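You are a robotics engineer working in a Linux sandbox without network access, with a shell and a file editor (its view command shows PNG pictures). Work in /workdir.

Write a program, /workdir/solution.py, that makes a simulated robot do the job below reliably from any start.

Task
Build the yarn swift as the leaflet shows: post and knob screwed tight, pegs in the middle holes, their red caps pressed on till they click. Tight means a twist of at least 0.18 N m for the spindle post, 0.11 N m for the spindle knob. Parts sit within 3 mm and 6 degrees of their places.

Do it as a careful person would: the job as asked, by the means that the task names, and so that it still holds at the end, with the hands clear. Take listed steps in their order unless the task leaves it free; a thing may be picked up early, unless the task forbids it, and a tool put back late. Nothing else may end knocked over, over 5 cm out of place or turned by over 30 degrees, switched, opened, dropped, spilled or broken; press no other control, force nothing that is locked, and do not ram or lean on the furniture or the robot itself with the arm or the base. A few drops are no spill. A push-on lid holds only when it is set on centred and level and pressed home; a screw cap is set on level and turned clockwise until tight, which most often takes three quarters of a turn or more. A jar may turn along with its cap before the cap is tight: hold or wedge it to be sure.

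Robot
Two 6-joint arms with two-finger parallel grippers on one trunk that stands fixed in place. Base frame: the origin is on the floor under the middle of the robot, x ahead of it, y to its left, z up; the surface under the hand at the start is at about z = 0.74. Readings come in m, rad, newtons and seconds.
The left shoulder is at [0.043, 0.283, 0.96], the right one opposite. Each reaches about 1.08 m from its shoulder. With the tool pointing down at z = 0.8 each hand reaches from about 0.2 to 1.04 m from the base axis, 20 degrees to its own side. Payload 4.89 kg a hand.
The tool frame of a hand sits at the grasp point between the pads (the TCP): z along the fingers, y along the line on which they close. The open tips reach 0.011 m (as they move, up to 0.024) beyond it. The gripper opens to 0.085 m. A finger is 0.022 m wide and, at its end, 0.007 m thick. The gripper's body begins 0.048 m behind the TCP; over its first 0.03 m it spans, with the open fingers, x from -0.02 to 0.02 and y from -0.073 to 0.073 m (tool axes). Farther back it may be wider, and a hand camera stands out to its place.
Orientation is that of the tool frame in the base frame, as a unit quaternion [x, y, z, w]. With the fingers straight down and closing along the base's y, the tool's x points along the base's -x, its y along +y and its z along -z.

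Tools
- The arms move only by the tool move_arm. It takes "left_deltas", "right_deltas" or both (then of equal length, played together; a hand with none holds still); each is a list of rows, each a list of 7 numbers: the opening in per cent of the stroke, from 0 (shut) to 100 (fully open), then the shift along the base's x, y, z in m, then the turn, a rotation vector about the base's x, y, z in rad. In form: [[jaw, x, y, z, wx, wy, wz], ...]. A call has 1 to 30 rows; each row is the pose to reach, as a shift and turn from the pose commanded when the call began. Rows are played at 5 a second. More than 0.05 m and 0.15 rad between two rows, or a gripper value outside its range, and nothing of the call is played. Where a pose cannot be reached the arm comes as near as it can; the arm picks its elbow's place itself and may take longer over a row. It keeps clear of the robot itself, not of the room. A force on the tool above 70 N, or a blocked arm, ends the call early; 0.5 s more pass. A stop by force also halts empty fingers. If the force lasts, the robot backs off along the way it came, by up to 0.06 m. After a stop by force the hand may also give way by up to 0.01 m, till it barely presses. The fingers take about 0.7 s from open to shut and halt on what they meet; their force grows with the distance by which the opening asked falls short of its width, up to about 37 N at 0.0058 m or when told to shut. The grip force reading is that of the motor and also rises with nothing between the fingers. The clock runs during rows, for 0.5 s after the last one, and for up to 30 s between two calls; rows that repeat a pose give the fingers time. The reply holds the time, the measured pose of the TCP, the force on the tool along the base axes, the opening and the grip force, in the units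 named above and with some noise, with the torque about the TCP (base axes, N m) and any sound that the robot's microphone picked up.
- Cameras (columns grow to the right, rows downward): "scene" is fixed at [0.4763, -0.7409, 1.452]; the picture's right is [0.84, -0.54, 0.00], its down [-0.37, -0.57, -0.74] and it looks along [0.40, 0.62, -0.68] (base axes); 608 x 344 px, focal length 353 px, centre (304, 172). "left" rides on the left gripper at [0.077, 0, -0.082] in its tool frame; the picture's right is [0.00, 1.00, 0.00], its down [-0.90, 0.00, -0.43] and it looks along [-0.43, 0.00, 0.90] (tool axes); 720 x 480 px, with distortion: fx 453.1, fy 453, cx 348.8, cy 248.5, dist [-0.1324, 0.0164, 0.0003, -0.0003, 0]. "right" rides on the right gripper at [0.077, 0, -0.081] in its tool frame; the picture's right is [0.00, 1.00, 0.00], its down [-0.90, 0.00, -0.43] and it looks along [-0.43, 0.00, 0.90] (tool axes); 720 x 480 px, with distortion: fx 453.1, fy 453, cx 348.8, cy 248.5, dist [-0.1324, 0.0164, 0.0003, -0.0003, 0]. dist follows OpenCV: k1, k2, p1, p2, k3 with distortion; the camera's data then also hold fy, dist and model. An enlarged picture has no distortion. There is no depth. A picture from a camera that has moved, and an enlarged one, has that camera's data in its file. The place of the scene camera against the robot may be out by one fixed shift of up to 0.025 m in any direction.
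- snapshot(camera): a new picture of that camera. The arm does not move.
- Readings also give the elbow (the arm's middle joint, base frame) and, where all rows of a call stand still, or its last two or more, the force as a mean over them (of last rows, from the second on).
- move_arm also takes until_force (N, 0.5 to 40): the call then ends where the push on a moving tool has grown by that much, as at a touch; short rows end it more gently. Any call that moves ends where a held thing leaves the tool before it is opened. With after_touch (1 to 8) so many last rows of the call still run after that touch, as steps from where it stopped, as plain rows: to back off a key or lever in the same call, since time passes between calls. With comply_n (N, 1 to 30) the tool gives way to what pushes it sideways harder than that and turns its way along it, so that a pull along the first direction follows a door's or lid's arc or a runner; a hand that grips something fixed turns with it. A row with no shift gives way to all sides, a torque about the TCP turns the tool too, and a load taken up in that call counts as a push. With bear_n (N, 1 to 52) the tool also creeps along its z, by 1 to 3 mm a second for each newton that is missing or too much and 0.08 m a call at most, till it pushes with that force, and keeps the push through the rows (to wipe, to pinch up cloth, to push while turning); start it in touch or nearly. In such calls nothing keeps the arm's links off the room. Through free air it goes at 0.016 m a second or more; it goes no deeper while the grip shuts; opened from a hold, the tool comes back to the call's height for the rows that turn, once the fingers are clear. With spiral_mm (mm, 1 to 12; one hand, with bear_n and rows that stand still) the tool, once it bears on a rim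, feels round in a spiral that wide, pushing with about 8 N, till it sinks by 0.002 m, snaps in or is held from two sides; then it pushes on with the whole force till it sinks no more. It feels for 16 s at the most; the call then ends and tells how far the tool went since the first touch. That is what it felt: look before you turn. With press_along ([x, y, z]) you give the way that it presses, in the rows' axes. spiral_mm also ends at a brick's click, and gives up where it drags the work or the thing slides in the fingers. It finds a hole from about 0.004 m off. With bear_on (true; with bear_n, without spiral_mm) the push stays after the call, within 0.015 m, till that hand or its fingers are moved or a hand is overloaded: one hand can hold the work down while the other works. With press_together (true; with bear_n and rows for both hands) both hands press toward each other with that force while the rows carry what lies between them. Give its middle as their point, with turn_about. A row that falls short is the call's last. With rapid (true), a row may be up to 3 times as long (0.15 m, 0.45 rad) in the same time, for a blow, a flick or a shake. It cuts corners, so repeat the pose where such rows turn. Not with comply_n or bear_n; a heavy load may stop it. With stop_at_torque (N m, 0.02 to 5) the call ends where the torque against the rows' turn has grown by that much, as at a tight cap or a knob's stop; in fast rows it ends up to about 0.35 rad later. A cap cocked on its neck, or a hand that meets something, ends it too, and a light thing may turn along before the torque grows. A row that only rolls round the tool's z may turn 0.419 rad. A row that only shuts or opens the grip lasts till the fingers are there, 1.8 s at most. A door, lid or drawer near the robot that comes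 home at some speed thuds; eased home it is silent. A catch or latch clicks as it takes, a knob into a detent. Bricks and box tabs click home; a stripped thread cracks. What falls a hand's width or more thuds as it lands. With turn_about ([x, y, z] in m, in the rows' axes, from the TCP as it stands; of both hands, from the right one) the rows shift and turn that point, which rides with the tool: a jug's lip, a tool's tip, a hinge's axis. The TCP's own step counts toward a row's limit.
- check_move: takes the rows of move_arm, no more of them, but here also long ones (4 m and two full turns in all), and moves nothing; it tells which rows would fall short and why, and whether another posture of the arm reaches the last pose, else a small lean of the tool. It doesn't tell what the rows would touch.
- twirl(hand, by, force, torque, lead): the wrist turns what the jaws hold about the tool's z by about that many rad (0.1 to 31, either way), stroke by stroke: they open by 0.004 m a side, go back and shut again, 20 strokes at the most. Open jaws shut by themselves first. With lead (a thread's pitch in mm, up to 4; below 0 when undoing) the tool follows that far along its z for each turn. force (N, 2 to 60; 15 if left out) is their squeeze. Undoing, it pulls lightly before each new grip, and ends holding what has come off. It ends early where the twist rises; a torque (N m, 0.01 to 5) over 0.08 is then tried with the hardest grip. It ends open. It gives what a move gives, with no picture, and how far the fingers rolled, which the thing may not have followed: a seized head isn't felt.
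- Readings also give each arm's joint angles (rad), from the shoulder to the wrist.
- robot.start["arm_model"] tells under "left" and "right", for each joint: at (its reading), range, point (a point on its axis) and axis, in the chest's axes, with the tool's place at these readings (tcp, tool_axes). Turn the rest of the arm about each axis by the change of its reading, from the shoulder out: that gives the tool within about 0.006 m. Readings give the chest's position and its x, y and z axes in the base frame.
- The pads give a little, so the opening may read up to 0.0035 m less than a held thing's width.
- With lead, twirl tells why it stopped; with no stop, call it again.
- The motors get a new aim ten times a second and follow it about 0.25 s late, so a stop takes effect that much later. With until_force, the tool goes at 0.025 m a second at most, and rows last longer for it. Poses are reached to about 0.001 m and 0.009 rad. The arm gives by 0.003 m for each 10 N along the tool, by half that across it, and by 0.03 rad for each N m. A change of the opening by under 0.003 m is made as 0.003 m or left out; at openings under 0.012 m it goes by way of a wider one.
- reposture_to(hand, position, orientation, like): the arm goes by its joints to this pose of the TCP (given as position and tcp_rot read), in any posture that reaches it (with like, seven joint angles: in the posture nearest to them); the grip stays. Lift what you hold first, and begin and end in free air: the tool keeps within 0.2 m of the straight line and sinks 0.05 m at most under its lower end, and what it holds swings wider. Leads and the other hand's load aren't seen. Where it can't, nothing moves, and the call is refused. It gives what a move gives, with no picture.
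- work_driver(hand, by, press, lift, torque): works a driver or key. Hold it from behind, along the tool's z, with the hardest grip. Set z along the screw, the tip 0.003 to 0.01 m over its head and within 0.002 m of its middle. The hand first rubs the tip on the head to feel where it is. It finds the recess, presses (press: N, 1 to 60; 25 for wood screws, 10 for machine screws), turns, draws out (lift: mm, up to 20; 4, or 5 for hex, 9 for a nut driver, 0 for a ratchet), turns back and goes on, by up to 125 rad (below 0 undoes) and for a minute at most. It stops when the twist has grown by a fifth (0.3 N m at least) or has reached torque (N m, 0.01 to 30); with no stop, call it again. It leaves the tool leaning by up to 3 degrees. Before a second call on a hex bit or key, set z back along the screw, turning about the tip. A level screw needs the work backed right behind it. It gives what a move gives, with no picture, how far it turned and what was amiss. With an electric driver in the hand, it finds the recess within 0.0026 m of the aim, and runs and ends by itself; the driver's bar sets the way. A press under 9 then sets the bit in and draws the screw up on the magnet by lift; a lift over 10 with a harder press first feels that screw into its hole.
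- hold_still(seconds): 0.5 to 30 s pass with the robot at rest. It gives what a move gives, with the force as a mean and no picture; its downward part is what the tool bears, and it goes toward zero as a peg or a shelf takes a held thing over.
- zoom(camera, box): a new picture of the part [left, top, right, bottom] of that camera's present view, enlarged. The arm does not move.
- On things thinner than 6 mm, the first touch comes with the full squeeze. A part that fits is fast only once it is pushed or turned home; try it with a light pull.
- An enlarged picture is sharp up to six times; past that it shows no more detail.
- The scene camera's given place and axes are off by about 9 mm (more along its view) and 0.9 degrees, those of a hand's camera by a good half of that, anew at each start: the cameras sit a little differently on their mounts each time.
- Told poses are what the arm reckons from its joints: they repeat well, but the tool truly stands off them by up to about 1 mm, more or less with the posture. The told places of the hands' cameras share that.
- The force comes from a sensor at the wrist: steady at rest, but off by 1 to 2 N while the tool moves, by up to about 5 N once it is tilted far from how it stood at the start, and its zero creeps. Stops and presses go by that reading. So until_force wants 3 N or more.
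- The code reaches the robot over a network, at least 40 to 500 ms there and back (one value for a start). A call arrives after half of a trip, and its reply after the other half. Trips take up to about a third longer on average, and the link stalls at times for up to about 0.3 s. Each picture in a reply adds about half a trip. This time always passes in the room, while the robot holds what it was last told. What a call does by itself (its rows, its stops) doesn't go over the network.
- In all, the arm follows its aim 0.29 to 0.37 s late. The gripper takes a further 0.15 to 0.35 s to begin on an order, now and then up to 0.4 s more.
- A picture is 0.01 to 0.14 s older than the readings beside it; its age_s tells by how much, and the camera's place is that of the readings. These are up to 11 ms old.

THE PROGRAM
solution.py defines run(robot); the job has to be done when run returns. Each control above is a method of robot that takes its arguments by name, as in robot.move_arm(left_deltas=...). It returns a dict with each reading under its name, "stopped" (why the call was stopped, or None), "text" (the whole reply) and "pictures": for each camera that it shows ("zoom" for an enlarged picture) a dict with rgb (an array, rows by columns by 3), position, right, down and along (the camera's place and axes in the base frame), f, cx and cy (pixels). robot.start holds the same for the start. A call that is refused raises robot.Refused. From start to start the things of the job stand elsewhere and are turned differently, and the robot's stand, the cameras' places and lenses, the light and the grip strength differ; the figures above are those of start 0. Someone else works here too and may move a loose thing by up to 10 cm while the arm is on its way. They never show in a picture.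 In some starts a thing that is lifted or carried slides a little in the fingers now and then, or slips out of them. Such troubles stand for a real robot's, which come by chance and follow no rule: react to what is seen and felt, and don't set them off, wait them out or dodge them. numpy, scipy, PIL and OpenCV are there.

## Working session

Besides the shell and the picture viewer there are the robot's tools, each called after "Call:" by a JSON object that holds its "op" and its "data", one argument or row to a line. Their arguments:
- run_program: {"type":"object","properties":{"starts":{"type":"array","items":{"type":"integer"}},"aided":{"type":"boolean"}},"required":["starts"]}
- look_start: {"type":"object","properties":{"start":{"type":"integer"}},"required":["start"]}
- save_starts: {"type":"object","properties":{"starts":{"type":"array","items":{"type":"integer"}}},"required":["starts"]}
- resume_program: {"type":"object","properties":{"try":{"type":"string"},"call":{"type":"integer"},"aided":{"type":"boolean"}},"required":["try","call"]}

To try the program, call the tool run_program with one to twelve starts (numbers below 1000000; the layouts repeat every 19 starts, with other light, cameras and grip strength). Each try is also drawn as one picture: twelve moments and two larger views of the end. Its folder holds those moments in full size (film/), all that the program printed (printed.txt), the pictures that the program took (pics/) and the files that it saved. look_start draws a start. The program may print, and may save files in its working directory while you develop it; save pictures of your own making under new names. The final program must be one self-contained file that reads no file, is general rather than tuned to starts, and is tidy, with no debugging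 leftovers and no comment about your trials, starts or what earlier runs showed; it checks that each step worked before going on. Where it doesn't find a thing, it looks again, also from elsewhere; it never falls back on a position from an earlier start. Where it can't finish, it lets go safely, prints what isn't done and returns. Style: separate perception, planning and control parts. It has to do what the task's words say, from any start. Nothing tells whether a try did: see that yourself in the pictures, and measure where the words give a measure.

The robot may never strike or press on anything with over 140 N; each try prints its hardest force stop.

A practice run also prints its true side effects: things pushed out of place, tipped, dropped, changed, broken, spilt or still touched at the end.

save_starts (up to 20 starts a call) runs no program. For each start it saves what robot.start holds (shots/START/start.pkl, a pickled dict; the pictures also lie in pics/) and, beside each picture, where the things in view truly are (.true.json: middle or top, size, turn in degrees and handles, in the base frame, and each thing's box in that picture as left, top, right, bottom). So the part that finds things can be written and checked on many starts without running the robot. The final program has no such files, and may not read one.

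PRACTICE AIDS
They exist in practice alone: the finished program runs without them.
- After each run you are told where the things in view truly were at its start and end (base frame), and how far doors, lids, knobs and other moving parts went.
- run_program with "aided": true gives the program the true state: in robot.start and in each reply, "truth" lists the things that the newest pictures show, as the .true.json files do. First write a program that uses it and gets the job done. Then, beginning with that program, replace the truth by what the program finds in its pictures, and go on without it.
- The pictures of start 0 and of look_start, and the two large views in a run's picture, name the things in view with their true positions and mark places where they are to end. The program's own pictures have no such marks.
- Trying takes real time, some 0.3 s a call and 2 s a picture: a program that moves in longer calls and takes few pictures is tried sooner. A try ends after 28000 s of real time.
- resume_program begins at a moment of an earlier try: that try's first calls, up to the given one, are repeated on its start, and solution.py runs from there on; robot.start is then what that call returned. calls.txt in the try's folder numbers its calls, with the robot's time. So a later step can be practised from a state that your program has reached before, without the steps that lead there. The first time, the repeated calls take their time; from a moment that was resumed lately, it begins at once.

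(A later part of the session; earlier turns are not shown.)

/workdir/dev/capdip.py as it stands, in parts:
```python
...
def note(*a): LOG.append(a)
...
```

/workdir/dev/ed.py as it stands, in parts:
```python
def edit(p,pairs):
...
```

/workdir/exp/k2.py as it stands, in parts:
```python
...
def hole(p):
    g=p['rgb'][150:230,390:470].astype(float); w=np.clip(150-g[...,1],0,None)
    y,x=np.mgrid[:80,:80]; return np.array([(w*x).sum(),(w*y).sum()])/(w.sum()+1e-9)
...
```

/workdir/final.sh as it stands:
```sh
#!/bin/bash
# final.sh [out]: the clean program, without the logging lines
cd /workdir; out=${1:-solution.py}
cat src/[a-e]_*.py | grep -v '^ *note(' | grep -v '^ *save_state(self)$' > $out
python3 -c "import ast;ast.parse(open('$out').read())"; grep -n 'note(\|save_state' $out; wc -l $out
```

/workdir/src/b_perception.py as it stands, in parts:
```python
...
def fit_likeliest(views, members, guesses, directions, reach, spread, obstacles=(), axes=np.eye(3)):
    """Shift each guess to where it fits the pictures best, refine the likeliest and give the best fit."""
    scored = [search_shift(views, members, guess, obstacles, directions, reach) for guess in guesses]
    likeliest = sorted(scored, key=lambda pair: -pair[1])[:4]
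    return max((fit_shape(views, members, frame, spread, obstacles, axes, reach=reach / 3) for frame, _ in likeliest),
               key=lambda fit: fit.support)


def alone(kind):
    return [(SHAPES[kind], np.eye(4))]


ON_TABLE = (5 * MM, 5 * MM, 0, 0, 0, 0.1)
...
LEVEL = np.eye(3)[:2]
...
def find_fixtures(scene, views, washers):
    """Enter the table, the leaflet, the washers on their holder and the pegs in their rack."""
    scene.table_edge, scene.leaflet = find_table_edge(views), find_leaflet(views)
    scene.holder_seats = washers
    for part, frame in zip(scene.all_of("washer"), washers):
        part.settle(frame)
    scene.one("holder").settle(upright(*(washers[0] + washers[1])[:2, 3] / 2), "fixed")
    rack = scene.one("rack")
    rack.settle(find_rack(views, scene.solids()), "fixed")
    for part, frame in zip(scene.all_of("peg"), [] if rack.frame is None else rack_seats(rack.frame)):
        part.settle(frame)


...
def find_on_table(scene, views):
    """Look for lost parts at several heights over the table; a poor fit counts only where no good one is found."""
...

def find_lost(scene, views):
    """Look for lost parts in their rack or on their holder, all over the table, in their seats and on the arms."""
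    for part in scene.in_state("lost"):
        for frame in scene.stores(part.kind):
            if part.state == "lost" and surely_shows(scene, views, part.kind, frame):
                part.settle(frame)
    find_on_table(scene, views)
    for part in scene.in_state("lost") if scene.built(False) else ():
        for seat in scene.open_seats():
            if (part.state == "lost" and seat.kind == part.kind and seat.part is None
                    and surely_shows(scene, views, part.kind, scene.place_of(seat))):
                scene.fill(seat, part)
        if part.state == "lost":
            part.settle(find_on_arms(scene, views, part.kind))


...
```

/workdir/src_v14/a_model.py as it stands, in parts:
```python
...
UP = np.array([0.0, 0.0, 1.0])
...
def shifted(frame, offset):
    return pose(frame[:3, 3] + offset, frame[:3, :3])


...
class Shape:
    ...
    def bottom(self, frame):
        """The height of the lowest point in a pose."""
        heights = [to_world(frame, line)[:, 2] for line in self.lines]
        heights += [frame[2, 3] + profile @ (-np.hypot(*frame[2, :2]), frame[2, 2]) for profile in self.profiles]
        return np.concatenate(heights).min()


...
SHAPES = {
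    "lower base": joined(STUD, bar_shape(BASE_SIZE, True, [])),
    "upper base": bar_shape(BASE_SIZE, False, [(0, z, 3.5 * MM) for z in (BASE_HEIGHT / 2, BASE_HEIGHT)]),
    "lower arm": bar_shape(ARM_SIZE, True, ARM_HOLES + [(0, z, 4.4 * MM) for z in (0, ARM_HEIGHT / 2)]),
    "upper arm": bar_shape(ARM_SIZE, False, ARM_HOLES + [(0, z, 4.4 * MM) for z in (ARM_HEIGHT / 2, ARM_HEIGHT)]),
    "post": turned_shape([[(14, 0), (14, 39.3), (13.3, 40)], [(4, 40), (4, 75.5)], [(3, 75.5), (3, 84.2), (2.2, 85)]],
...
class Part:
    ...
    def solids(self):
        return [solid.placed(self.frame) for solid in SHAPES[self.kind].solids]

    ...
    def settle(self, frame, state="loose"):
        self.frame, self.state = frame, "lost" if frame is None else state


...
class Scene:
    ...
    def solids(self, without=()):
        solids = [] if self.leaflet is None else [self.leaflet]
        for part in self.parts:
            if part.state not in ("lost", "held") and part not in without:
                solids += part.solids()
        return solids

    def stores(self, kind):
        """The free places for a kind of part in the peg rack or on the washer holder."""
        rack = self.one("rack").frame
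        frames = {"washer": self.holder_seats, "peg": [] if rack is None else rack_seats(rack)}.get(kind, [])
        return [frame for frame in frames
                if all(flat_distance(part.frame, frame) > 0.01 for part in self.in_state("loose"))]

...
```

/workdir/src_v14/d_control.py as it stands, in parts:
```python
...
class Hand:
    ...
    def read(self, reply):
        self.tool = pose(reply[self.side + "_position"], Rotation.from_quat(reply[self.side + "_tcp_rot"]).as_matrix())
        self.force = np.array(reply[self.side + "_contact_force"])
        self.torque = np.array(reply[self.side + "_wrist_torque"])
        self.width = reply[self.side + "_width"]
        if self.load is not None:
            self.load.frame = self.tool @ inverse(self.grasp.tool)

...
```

```bash
cd /workdir && cp src_v14/b_perception.py src/b_perception.py && python3 - <<'E'
exec(open('/workdir/dev/ed.py').read())
edit('src/b_perception.py',[('''def find_lost(scene, views):
''','''def find_on_rack(scene, views):
    """The pose of a peg that stands on its foot beside a free hole of the rack, or None."""
    guesses = [shifted(hole, UP * (hole[2, 3] - SHAPES["peg"].bottom(hole))) for hole in scene.stores("peg")]
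    if not guesses:
        return None
    fit = fit_likeliest(views, alone("peg"), guesses, LEVEL, 0.02, ON_TABLE, scene.solids())
    note("  on rack?", fit.frame[:3, 3], fit.support, fit.count)
    return fit.frame if fit.support > 0.65 and fit.count > 200 else None


def find_lost(scene, views):
'''),('''                part.settle(frame)
    find_on_table(scene, views)
''','''                part.settle(frame)
        if part.state == "lost" and part.kind == "peg":
            part.settle(find_on_rack(scene, views))
    find_on_table(scene, views)
''')])
E
time python3 dev/refind.py 059_start14 059_start15 058_start5 058_start8 058_start10 058_start11 058_start17 058_start18 058_start0 055_start19 055_start20 055_start21 055_start22 055_start23 055_start24 055_start25 055_start26 055_start27 055_start28 055_start29 055_start30 2>&1 | cut -c1-250
```

```text
059_start14 60 80 8 8s same upper base loose
059_start14 187 208 8 14s same post loose
059_start15 298 320 8 8s same knob loose
059_start15 417 437 8 9s same washer loose
059_start15 606 626 8 11s same peg loose
059_start15 845 866 8 11s same cap loose
058_start5 229 250 8 7s same spacer loose
059_start14 601 644 18 53s DIFF peg: now [ 0.857 -0.324  0.813] up1.00 was lost => cap by 0.5>0.4
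058_start5 345 366 8 9s same knob loose
058_start8 136 156 8 10s same post loose
058_start8 309 328 8 15s same lower arm loose
058_start5 506 526 8 35s same peg loose
058_start10 235 256 8 7s same washer loose
058_start8 679 700 8 11s same cap loose
058_start10 602 624 8 10s same peg loose
058_start11 128 148 8 7s same post loose
058_start10 349 370 8 19s same upper arm loose
058_start11 647 668 8 9s same cap loose
058_start11 342 362 8 10s same knob loose
058_start17 128 148 8 9s same post loose
058_start17 253 274 8 9s same washer loose
058_start18 245 264 8 7s same spacer loose
058_start17 762 781 8 11s same cap loose
058_start18 320 338 8 10s same lower arm loose
058_start18 414 434 8 10s same knob loose
058_start18 696 716 8 11s same cap loose
058_start0 173 192 8 9s same post loose
058_start0 400 420 8 8s same knob loose
058_start0 639 659 8 9s same cap loose
055_start21 139 159 8 7s same post loose
055_start24 92 111 8 8s same upper base loose
055_start26 79 99 8 7s same cap loose
055_start26 183 203 8 9s same post loose
055_start27 241 260 8 7s same spacer loose
055_start26 702 723 8 12s same cap loose
055_start29 61 82 8 8s same upper base loose
055_start27 288 306 8 10s same lower arm loose
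055_start29 168 188 8 7s same post loose
055_start29 199 217 8 7s same post loose
real	3m41.256s
user	7m13.520s
sys	0m4.587s
```

```bash
cd /workdir && cp -r src src_v15 && ./final.sh && python3 dev/lint.py solution.py; wc -l solution.py; grep -n "note(\|save_state\|open(\|truth" solution.py | head; head -40 solution.py; cp solution.py final_v2.py; cat dev/fake.py | head -30
```

```text
2925 solution.py
undefined set()
attrs never read set()
[(40, 'fit_shape'), (35, 'calibrate'), (27, 'visible_edges'), (25, 'carry_out'), (25, 'build'), (24, 'toppled_grasps'), (24, 'route'), (22, 'ways_to_take_over')]
2925 solution.py
"""Build a yarn swift with two arms.

The file has five parts: the model of the parts and of the gripper, perception, planning,
control, and the job itself.  Lengths are in metres, angles in radians, forces in newtons.
A pose is a 4 x 4 matrix; a part's origin is the middle of its underside, with z up.
"""
import copy
import functools
import itertools
from dataclasses import dataclass, field, replace

import cv2
import numpy as np
from scipy.optimize import least_squares
from scipy.spatial.transform import Rotation

# ======================================================================================
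# Model
# ======================================================================================

MM = 0.001
UP = np.array([0.0, 0.0, 1.0])
TABLE_Z = 0.74


class Trouble(Exception):
    """A step did not go as planned."""


class Surprise(Trouble):
    """A closer look has shown that a step has to be planned anew."""


def turn(axis, angle):
    return Rotation.from_rotvec(np.asarray(axis, float) * angle).as_matrix()


def pose(position=(0, 0, 0), rotation=np.eye(3)):
    matrix = np.eye(4)
    matrix[:3, :3], matrix[:3, 3] = rotation, position
# smoke test with a fake robot: fake.py RUN CALL [exp files]; perception results are forced to "as expected"
exec(open('/workdir/dev/sv.py').read())
import traceback
run,call=sys.argv[1],int(sys.argv[2])
for f in sys.argv[3:]: exec(open(f).read())
class Fake:
    Refused=ZeroDivisionError
    def __init__(s,w):
        s.start=dict(_st); s.w=w; s.tool={k:h.aim.copy() for k,h in w.hands.items()}; s.width={k:.085 for k in s.tool}; s.heard=''
    def reply(s):
        r=dict(stopped=None,heard=s.heard,text='',time_s=0); s.heard=''
        for k,t in s.tool.items():
            r.update({k+'_position':t[:3,3]+np.random.randn(3)*.0003,k+'_tcp_rot':Rotation.from_matrix(t[:3,:3]).as_quat(),k+'_contact_force':[0,0,0],k+'_wrist_torque':[0,0,0],k+'_width':s.width[k]})
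        return r
    def move_arm(s,**k):
        for side in s.tool:
            if side+'_deltas' in k:
                rows=np.array(k[side+'_deltas']); assert len(rows)<=30
                s.tool[side]=changed(s.tool[side],rows[-1,1:]); s.width[side]=rows[-1,0]*.00085+.008
        return s.reply()
    def pic(s,side):
        p=dict(_st['pictures'][side]); f=s.tool[side]@_cam(side); p.update(position=f[:3,3],right=f[:3,0],down=f[:3,1],along=f[:3,2]); return p
    def snapshot(s,camera): return dict(pictures={camera:s.pic(camera)})
    def zoom(s,camera,box): return dict(pictures={'zoom':s.pic(camera)})
w=state(run,call); w.link.robot=Fake(w)
for h in w.hands.values(): h.read(w.link.robot.reply())
locate_part=lambda scene,views,part:part.frame
locate_load=lambda views,part,*a:part.frame
locate_seat=lambda scene,view,seat,load:scene.place_of(seat)
refit_swift=lambda *a:True
```

Call:
{"op": "run_program", "data": {
  "starts": [43,44,45,46,47,48,49,50,51,52,53,54]
}}

```text
start 43: the program ran to its end; ended at 1471 s after 748 calls; force stops 0; side effects: none; picture: runs/061_start43/film.png
truly, at the start (base frame, m): 
truly, at the end (base frame, m): studded foot bar middle [0.731, -0.097, 0.756], turned 63.0 degrees; cross foot bar middle [0.731, -0.097, 0.751], turned -27.0 degrees; swift arm middle [0.731, -0.097, 0.824], turned -118.0 degrees; swift arm middle [0.732, -0.097, 0.824], turned -29.0 degrees; brass washer middle [0.731, -0.097, 0.834], turned -85.0 degrees; yarn peg middle [0.666, -0.221, 0.866], turned -88.0 degrees; yarn peg middle [0.609, -0.03, 0.867], turned -59.0 degrees; yarn peg middle [0.855, -0.164, 0.865], turned -89.0 degrees; yarn peg middle [0.798, 0.027, 0.866], turned -73.0 degrees; spindle post middle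 [0.731, -0.097, 0.804], turned 156.0 degrees; spindle knob middle [0.731, -0.097, 0.849], turned 165.0 degrees; peg cap middle [0.609, -0.03, 0.919], turned 18.0 degrees; peg cap middle [0.856, -0.164, 0.917], turned 3.0 degrees; peg cap middle [0.666, -0.221, 0.918], turned -173.0 degrees; peg cap middle [0.798, 0.027, 0.918], turned -174.0 degrees
Looking again: the seat of the washer is not where it was
The swift is built.

start 44: the program ran to its end; ended at 1410 s after 748 calls; force stops 0; side effects: none; picture: runs/061_start44/film.png
truly, at the start (base frame, m): 
truly, at the end (base frame, m): studded foot bar middle [0.729, -0.122, 0.756], turned 56.0 degrees; cross foot bar middle [0.729, -0.122, 0.751], turned -33.0 degrees; swift arm middle [0.73, -0.121, 0.824], turned 55.0 degrees; swift arm middle [0.73, -0.121, 0.824], turned -35.0 degrees; brass washer middle [0.729, -0.122, 0.834], turned -126.0 degrees; yarn peg middle [0.649, -0.236, 0.866], turned -81.0 degrees; yarn peg middle [0.615, -0.042, 0.867], turned -65.0 degrees; yarn peg middle [0.845, -0.202, 0.866], turned -80.0 degrees; yarn peg middle [0.81, -0.006, 0.866], turned -65.0 degrees; spindle post middle [0.729, -0.122, 0.804], turned 151.0 degrees; spindle knob middle [0.729, -0.122, 0.849], turned 19.0 degrees; peg cap middle [0.615, -0.042, 0.919], turned -55.0 degrees; peg cap middle [0.846, -0.202, 0.917], turned 136.0 degrees; peg cap middle [0.649, -0.236, 0.918], turned 156.0 degrees; peg cap middle [0.81, -0.006, 0.918], turned -79.0 degrees
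Looking again: the lower base is not where it was
The swift is built.

start 45: the program ran to its end; ended at 1517 s after 746 calls; force stops 0; side effects: none; picture: runs/061_start45/film.png
truly, at the start (base frame, m): 
truly, at the end (base frame, m): studded foot bar middle [0.733, -0.076, 0.756], turned 60.0 degrees; cross foot bar middle [0.732, -0.077, 0.751], turned 150.0 degrees; swift arm middle [0.733, -0.076, 0.824], turned 60.0 degrees; swift arm middle [0.733, -0.076, 0.824], turned -30.0 degrees; brass washer middle [0.733, -0.076, 0.834], turned -120.0 degrees; yarn peg middle [0.662, -0.197, 0.866], turned -75.0 degrees; yarn peg middle [0.612, -0.005, 0.866], turned -60.0 degrees; yarn peg middle [0.854, -0.147, 0.866], turned -76.0 degrees; yarn peg middle [0.803, 0.045, 0.866], turned -60.0 degrees; spindle post middle [0.733, -0.076, 0.804], turned -26.0 degrees; spindle knob middle [0.733, -0.076, 0.849], turned 75.0 degrees; peg cap middle [0.612, -0.005, 0.918], turned 13.0 degrees; peg cap middle [0.662, -0.197, 0.918], turned 25.0 degrees; peg cap middle [0.854, -0.147, 0.918], turned 66.0 degrees; peg cap middle [0.803, 0.045, 0.918], turned -54.0 degrees
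The swift is built.

start 46: the program ran to its end; ended at 1452 s after 714 calls; force stops 0; side effects: none; picture: runs/061_start46/film.png
truly, at the start (base frame, m): 
truly, at the end (base frame, m): studded foot bar middle [0.733, -0.101, 0.756], turned -117.0 degrees; cross foot bar middle [0.733, -0.101, 0.751], turned -27.0 degrees; swift arm middle [0.733, -0.101, 0.824], turned 61.0 degrees; swift arm middle [0.733, -0.101, 0.824], turned -29.0 degrees; brass washer middle [0.733, -0.101, 0.834], turned -120.0 degrees; yarn peg middle [0.665, -0.224, 0.866], turned -89.0 degrees; yarn peg middle [0.61, -0.033, 0.865], turned -59.0 degrees; yarn peg middle [0.856, -0.168, 0.867], turned -73.0 degrees; yarn peg middle [0.801, 0.022, 0.866], turned -74.0 degrees; spindle post middle [0.733, -0.101, 0.804], turned 146.0 degrees; spindle knob middle [0.733, -0.101, 0.849], turned -86.0 degrees; peg cap middle [0.609, -0.033, 0.917], turned -58.0 degrees; peg cap middle [0.665, -0.224, 0.918], turned -68.0 degrees; peg cap middle [0.856, -0.168, 0.919], turned -123.0 degrees; peg cap middle [0.801, 0.022, 0.918], turned 64.0 degrees
The swift is built.

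start 47: the program ran to its end; ended at 2080 s after 888 calls; force stops 0; side effects: none; picture: runs/061_start47/film.png
truly, at the start (base frame, m): 
truly, at the end (base frame, m): studded foot bar middle [0.734, -0.037, 0.756], turned 63.0 degrees; cross foot bar middle [0.734, -0.037, 0.751], turned -26.0 degrees; swift arm middle [0.734, -0.036, 0.824], turned -119.0 degrees; swift arm middle [0.735, -0.037, 0.824], turned -30.0 degrees; brass washer middle [0.734, -0.037, 0.834], turned -124.0 degrees; yarn peg middle [0.666, -0.159, 0.866], turned -74.0 degrees; yarn peg middle [0.614, 0.033, 0.867], turned -60.0 degrees; yarn peg middle [0.857, -0.106, 0.865], turned -75.0 degrees; yarn peg middle [0.804, 0.086, 0.866], turned -60.0 degrees; spindle knob middle [0.734, -0.037, 0.849], turned -37.0 degrees; peg cap middle [0.614, 0.033, 0.919], turned -98.0 degrees; peg cap middle [0.804, 0.086, 0.918], turned 55.0 degrees; peg cap middle [0.666, -0.159, 0.918], turned -42.0 degrees; peg cap middle [0.857, -0.107, 0.917], turned -31.0 degrees
Looking again: the post left the left hand
Looking again: the cap left the right hand
Looking again: the lower arm left the left hand
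Looking again: the cap does not sit right between the fingers
The swift is built.

start 48: the program ran to its end; ended at 1789 s after 787 calls; force stops 0; side effects: none; picture: runs/061_start48/film.png
truly, at the start (base frame, m): 
truly, at the end (base frame, m): studded foot bar middle [0.732, -0.094, 0.756], turned 64.0 degrees; cross foot bar middle [0.732, -0.094, 0.751], turned -25.0 degrees; swift arm middle [0.732, -0.094, 0.824], turned -118.0 degrees; swift arm middle [0.732, -0.094, 0.824], turned -28.0 degrees; brass washer middle [0.732, -0.094, 0.834], turned -111.0 degrees; yarn peg middle [0.665, -0.217, 0.866], turned -88.0 degrees; yarn peg middle [0.608, -0.028, 0.865], turned -58.0 degrees; yarn peg middle [0.856, -0.159, 0.867], turned -73.0 degrees; yarn peg middle [0.799, 0.03, 0.866], turned -73.0 degrees; spindle post middle [0.732, -0.094, 0.804], turned 157.0 degrees; spindle knob middle [0.732, -0.094, 0.849], turned 146.0 degrees; peg cap middle [0.665, -0.217, 0.918], turned -132.0 degrees; peg cap middle [0.608, -0.028, 0.917], turned -106.0 degrees; peg cap middle [0.856, -0.159, 0.919], turned -101.0 degrees; peg cap middle [0.799, 0.03, 0.918], turned -119.0 degrees
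Looking again: the lower base lies another way
Looking again: the cap left the right hand
Looking again: the cap lies another way
The swift is built.

start 49: the program ran to its end; ended at 1542 s after 784 calls; force stops 0; side effects: none; picture: runs/061_start49/film.png
truly, at the start (base frame, m): 
truly, at the end (base frame, m): studded foot bar middle [0.732, -0.103, 0.756], turned 65.0 degrees; cross foot bar middle [0.732, -0.103, 0.751], turned 156.0 degrees; swift arm middle [0.732, -0.103, 0.824], turned 65.0 degrees; swift arm middle [0.732, -0.103, 0.824], turned -24.0 degrees; brass washer middle [0.732, -0.103, 0.834], turned -115.0 degrees; yarn peg middle [0.675, -0.23, 0.866], turned -70.0 degrees; yarn peg middle [0.605, -0.045, 0.867], turned -55.0 degrees; yarn peg middle [0.86, -0.161, 0.865], turned -84.0 degrees; yarn peg middle [0.791, 0.024, 0.866], turned -69.0 degrees; spindle post middle [0.732, -0.103, 0.804], turned 159.0 degrees; spindle knob middle [0.732, -0.103, 0.849], turned 47.0 degrees; peg cap middle [0.606, -0.045, 0.919], turned 39.0 degrees; peg cap middle [0.791, 0.024, 0.918], turned -57.0 degrees; peg cap middle [0.675, -0.23, 0.918], turned -7.0 degrees; peg cap middle [0.86, -0.161, 0.917], turned -134.0 degrees
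Looking again: the lower arm is not where it was
Looking again: the lower arm could not be gripped
Looking again: the cap is not where it was
The swift is built.

start 50: the program ran to its end; ended at 1548 s after 806 calls; force stops 0; side effects: none; picture: runs/061_start50/film.png
truly, at the start (base frame, m): 
truly, at the end (base frame, m): studded foot bar middle [0.717, 0.0, 0.756], turned 51.0 degrees; cross foot bar middle [0.717, 0.0, 0.751], turned 142.0 degrees; swift arm middle [0.717, 0.0, 0.824], turned -128.0 degrees; swift arm middle [0.717, 0.0, 0.824], turned -37.0 degrees; brass washer middle [0.717, 0.0, 0.834], turned -112.0 degrees; yarn peg middle [0.631, -0.111, 0.866], turned -67.0 degrees; yarn peg middle [0.803, 0.111, 0.866], turned 67.0 degrees; yarn peg middle [0.829, -0.084, 0.866], turned -79.0 degrees; yarn peg middle [0.605, 0.083, 0.867], turned -52.0 degrees; spindle knob middle [0.717, 0.0, 0.849], turned 47.0 degrees; peg cap middle [0.803, 0.111, 0.918], turned 25.0 degrees; peg cap middle [0.83, -0.084, 0.917], turned -78.0 degrees; peg cap middle [0.605, 0.083, 0.919], turned 114.0 degrees; peg cap middle [0.631, -0.111, 0.918], turned -36.0 degrees
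Looking again: the peg left the right hand
The swift is built.

start 51: the program ran to its end; ended at 1459 s after 756 calls; force stops 0; side effects: none; picture: runs/061_start51/film.png
truly, at the start (base frame, m): 
truly, at the end (base frame, m): studded foot bar middle [0.734, -0.101, 0.756], turned 58.0 degrees; cross foot bar middle [0.734, -0.101, 0.751], turned -31.0 degrees; swift arm middle [0.734, -0.101, 0.824], turned 56.0 degrees; swift arm middle [0.735, -0.101, 0.824], turned -34.0 degrees; brass washer middle [0.734, -0.101, 0.834], turned -125.0 degrees; yarn peg middle [0.656, -0.217, 0.866], turned -79.0 degrees; yarn peg middle [0.62, -0.022, 0.867], turned -64.0 degrees; yarn peg middle [0.851, -0.18, 0.865], turned -80.0 degrees; yarn peg middle [0.813, 0.016, 0.866], turned -64.0 degrees; spindle post middle [0.734, -0.101, 0.804], turned 152.0 degrees; spindle knob middle [0.734, -0.101, 0.849], turned 97.0 degrees; peg cap middle [0.656, -0.217, 0.918], turned 118.0 degrees; peg cap middle [0.813, 0.016, 0.918], turned 18.0 degrees; peg cap middle [0.851, -0.18, 0.917], turned -150.0 degrees; peg cap middle [0.62, -0.022, 0.919], turned 115.0 degrees
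Looking again: the cap could not be gripped
The swift is built.

start 52: the program ran to its end; ended at 1678 s after 723 calls; force stops 0; side effects: none; picture: runs/061_start52/film.png
truly, at the start (base frame, m): 
truly, at the end (base frame, m): 
The swift is built.

start 53: the program ran to its end; ended at 1481 s after 778 calls; force stops 0; side effects: none; picture: runs/061_start53/film.png
truly, at the start (base frame, m): 
truly, at the end (base frame, m): studded foot bar middle [0.728, -0.117, 0.756], turned -116.0 degrees; cross foot bar middle [0.728, -0.117, 0.751], turned -26.0 degrees; swift arm middle [0.729, -0.117, 0.824], turned 63.0 degrees; swift arm middle [0.728, -0.117, 0.824], turned 153.0 degrees; brass washer middle [0.728, -0.117, 0.834], turned -117.0 degrees; yarn peg middle [0.665, -0.242, 0.866], turned -72.0 degrees; yarn peg middle [0.604, -0.053, 0.865], turned -57.0 degrees; yarn peg middle [0.853, -0.18, 0.867], turned -87.0 degrees; yarn peg middle [0.792, 0.009, 0.866], turned -73.0 degrees; spindle post middle [0.728, -0.117, 0.804], turned -7.0 degrees; spindle knob middle [0.728, -0.117, 0.849], turned -88.0 degrees; peg cap middle [0.792, 0.009, 0.918], turned 71.0 degrees; peg cap middle [0.665, -0.242, 0.918], turned 165.0 degrees; peg cap middle [0.853, -0.18, 0.919], turned -63.0 degrees; peg cap middle [0.603, -0.053, 0.917], turned -83.0 degrees
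Looking again: the lower base is not where it was
The swift is built.

start 54: the program ran to its end; ended at 1516 s after 779 calls; force stops 0; side effects: none; picture: runs/061_start54/film.png
truly, at the start (base frame, m): 
truly, at the end (base frame, m): studded foot bar middle [0.731, -0.081, 0.756], turned 60.0 degrees; cross foot bar middle [0.731, -0.081, 0.751], turned -29.0 degrees; swift arm middle [0.731, -0.081, 0.824], turned 59.0 degrees; swift arm middle [0.731, -0.081, 0.824], turned -31.0 degrees; brass washer middle [0.731, -0.081, 0.834], turned -122.0 degrees; yarn peg middle [0.659, -0.2, 0.866], turned -61.0 degrees; yarn peg middle [0.612, -0.009, 0.867], turned -46.0 degrees; yarn peg middle [0.852, -0.153, 0.865], turned -76.0 degrees; yarn peg middle [0.803, 0.039, 0.866], turned -61.0 degrees; spindle post middle [0.731, -0.081, 0.804], turned 154.0 degrees; spindle knob middle [0.731, -0.081, 0.849], turned 143.0 degrees; peg cap middle [0.659, -0.2, 0.918], turned 10.0 degrees; peg cap middle [0.612, -0.009, 0.919], turned -10.0 degrees; peg cap middle [0.852, -0.153, 0.917], turned -96.0 degrees; peg cap middle [0.803, 0.039, 0.918], turned 80.0 degrees
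Looking again: the upper base is not where it was
The swift is built.
```

```bash
cd /workdir; cmp solution.py final_v2.py && echo same; ls runs/061_start52 runs/061_start52/film; cat runs/061_start52/printed.txt; head -5 runs/061_start52/calls.txt
```

```text
same
runs/061_start52:
calls.txt
film
film.png
pics
printed.txt
solution.py

runs/061_start52/film:
00_0s.png
01_42s.png
02_99s.png
03_171s.png
04_271s.png
05_382s.png
06_590s.png
07_810s.png
08_1008s.png
09_1185s.png
10_1459s.png
11_1678s.png
The swift is built.
1 3.1 s move_arm
2 6.6 s move_arm
3 7.0 s snapshot
4 9.9 s move_arm
5 10.3 s snapshot
```

View /workdir/runs/061_start52/film.png

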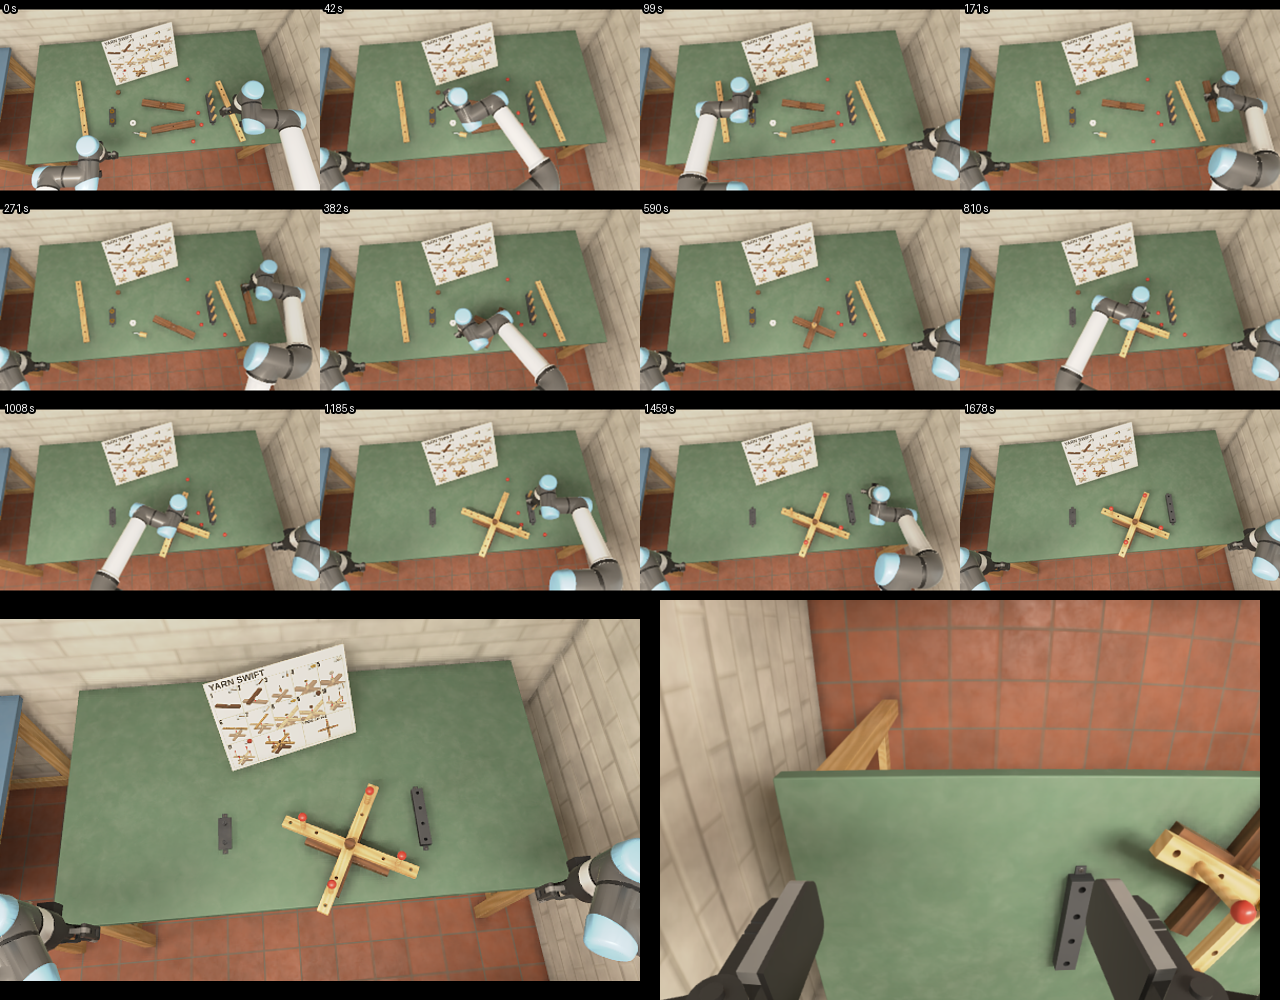

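```bash
cd /workdir && tail -32 runs/061_start52/calls.txt | grep -n "snapshot\|zoom" | tail -12; ls runs/061_start52/pics | tail -30 | grep png; python3 - <<'E'
import glob,re
from PIL import Image
fs=sorted(glob.glob('/workdir/runs/061_start52/pics/*.png'),key=lambda f:int(re.findall(r'/(\d+)_',f)[-1]))
sel=fs[-14:-8]+fs[-8:]
sel=[sel[i] for i in (0,1,2,3,4,5,8,9,12)]
W=Image.new('RGB',(480*3,320*3))
for i,f in enumerate(sel): W.paste(Image.open(f).convert('RGB').resize((480,320)),(480*(i%3),320*(i//3)))
W.save('/tmp/a.png'); print([f.split('/')[-1] for f in sel])
E
```

```text
15:706 1636.9 s snapshot
17:708 1640.2 s snapshot
19:710 1644.8 s snapshot
21:712 1648.1 s snapshot
25:716 1657.7 s snapshot
27:718 1661.0 s snapshot
29:720 1665.6 s snapshot
31:722 1668.9 s snapshot
711_zoom.png
712_zoom.png
715_zoom.png
721_zoom.png
725_zoom.png
742_zoom.png
746_zoom.png
767_left.png
769_left.png
771_left.png
773_left.png
777_right.png
779_right.png
781_right.png
783_right.png
['712_zoom.png', '715_zoom.png', '721_zoom.png', '725_zoom.png', '742_zoom.png', '746_zoom.png', '771_left.png', '773_left.png', '781_right.png']
```

View /tmp/a.png

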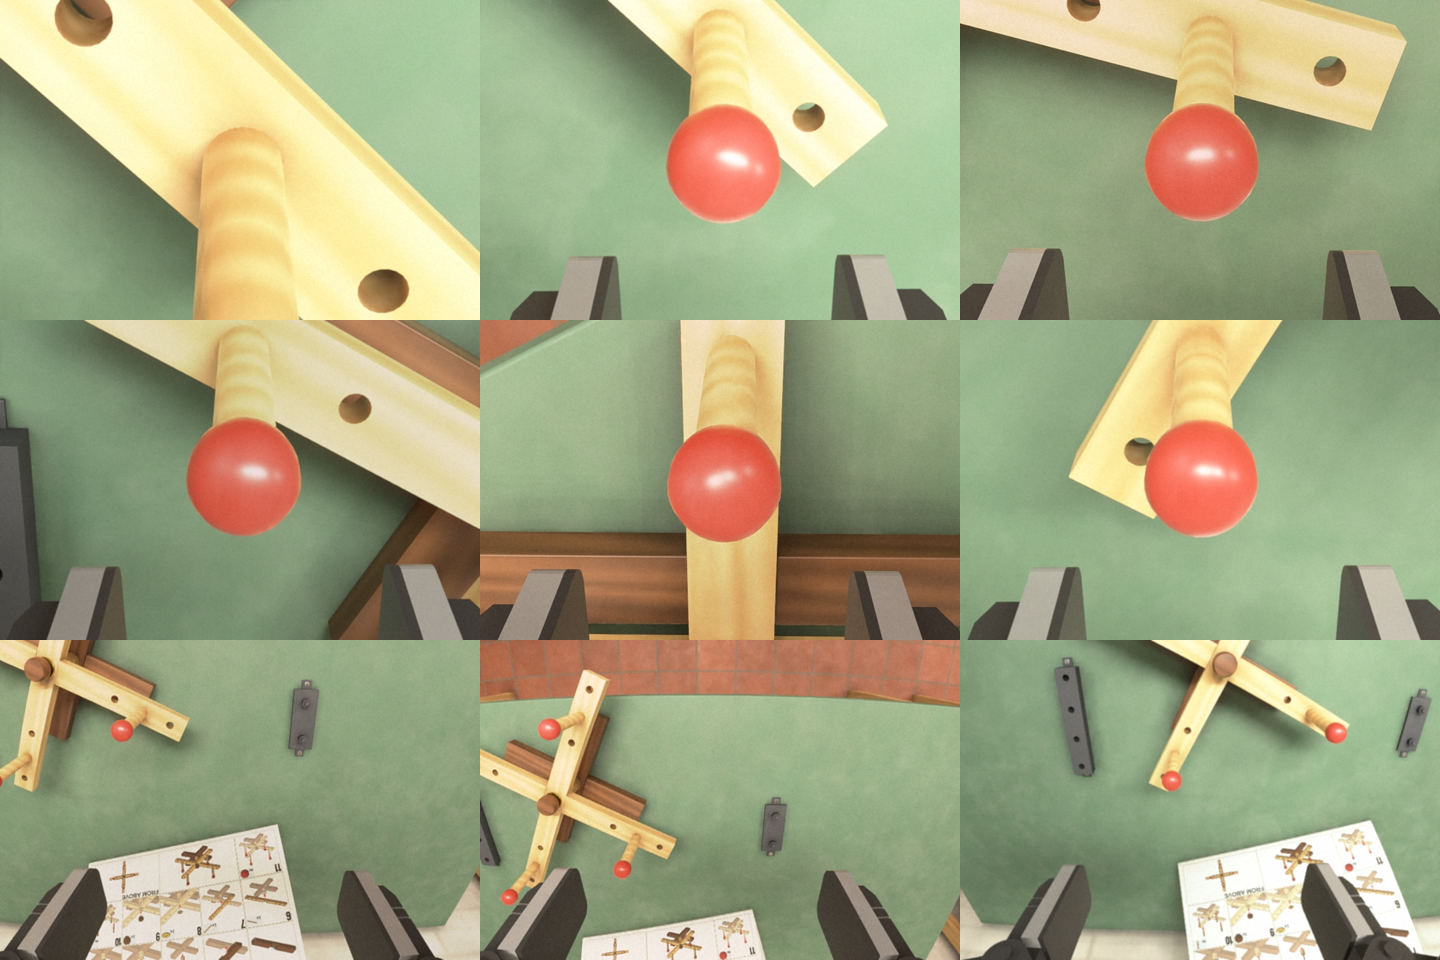

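```bash
cd /workdir && python3 - <<'E'
import numpy as np
# hub, base turn, arm turn, pegs, cap heights, as told after batch 061
R={43:((.731,-.097),63,-118,[(.666,-.221),(.609,-.03),(.855,-.164),(.798,.027)]),
44:((.729,-.122),56,55,[(.649,-.236),(.615,-.042),(.845,-.202),(.81,-.006)]),
45:((.733,-.076),60,60,[(.662,-.197),(.612,-.005),(.854,-.147),(.803,.045)]),
46:((.733,-.101),-117,61,[(.665,-.224),(.61,-.033),(.856,-.168),(.801,.022)]),
47:((.734,-.037),63,-119,[(.666,-.159),(.614,.033),(.857,-.106),(.804,.086)]),
48:((.732,-.094),64,-118,[(.665,-.217),(.608,-.028),(.856,-.159),(.799,.03)]),
49:((.732,-.103),65,65,[(.675,-.23),(.605,-.045),(.86,-.161),(.791,.024)]),
50:((.717,0),51,-128,[(.631,-.111),(.803,.111),(.829,-.084),(.605,.083)]),
51:((.734,-.101),58,56,[(.656,-.217),(.62,-.022),(.851,-.18),(.813,.016)]),
53:((.728,-.117),-116,63,[(.665,-.242),(.604,-.053),(.853,-.18),(.792,.009)]),
54:((.731,-.081),60,59,[(.659,-.2),(.612,-.009),(.852,-.153),(.803,.039)])}
for s,(h,b,a,p) in R.items(): print(s,'peg radii mm',np.round(np.linalg.norm(np.array(p)-h,axis=1)*1000),'arms vs foot deg',(a-b+90)%180-90)
E
grep -n "PEG_HOLES =\|TWISTS =" solution.py; cat runs/061_start*/printed.txt | sort | uniq -c
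```

```text
43 peg radii mm [140. 139. 141. 141.] arms vs foot deg -1
44 peg radii mm [139. 139. 141. 141.] arms vs foot deg -1
45 peg radii mm [140. 140. 140. 140.] arms vs foot deg 0
46 peg radii mm [141. 141. 140. 141.] arms vs foot deg -2
47 peg radii mm [140. 139. 141. 142.] arms vs foot deg -2
48 peg radii mm [140. 140. 140. 141.] arms vs foot deg -2
49 peg radii mm [139. 140. 141. 140.] arms vs foot deg 0
50 peg radii mm [140. 140. 140. 139.] arms vs foot deg 1
51 peg radii mm [140. 139. 141. 141.] arms vs foot deg -2
53 peg radii mm [140. 140. 140. 141.] arms vs foot deg -1
54 peg radii mm [139. 139. 141. 140.] arms vs foot deg -1
208:PEG_HOLES = (0.10, 0.14, 0.18)
212:TWISTS = {"post": 0.18, "knob": 0.11}       # in N m: what counts as tight
      1 Looking again: the cap could not be gripped
      1 Looking again: the cap does not sit right between the fingers
      1 Looking again: the cap is not where it was
      2 Looking again: the cap left the right hand
      1 Looking again: the cap lies another way
      1 Looking again: the lower arm could not be gripped
      1 Looking again: the lower arm is not where it was
      1 Looking again: the lower arm left the left hand
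      2 Looking again: the lower base is not where it was
      1 Looking again: the lower base lies another way
      1 Looking again: the peg left the right hand
      1 Looking again: the post left the left hand
      1 Looking again: the seat of the washer is not where it was
      1 Looking again: the upper base is not where it was
     12 The swift is built.
```

```bash
cd /workdir && cmp solution.py runs/061_start43/solution.py && echo "identical to the validated build"; grep -n -i -E "trial|debug|todo|earlier run|batch|truth|pickle|\bopen\(|imread|np\.load|start [0-9]" solution.py; grep -n "print(" solution.py; awk 'length>120' solution.py | wc -l; python3 -m py_compile solution.py && echo compiles
```

```text
identical to the validated build
2363:        return min(tried, key=lambda trial: trial[0])[1]
2902:                print("Looking again:", trouble)
2918:        print("The swift is built.")
2921:        print(f"Stopped, as {trouble}. Not in place: {', '.join(missing)}.")
2925:        print(f"The hands could not be parked, as {trouble}.")
0
compiles
```

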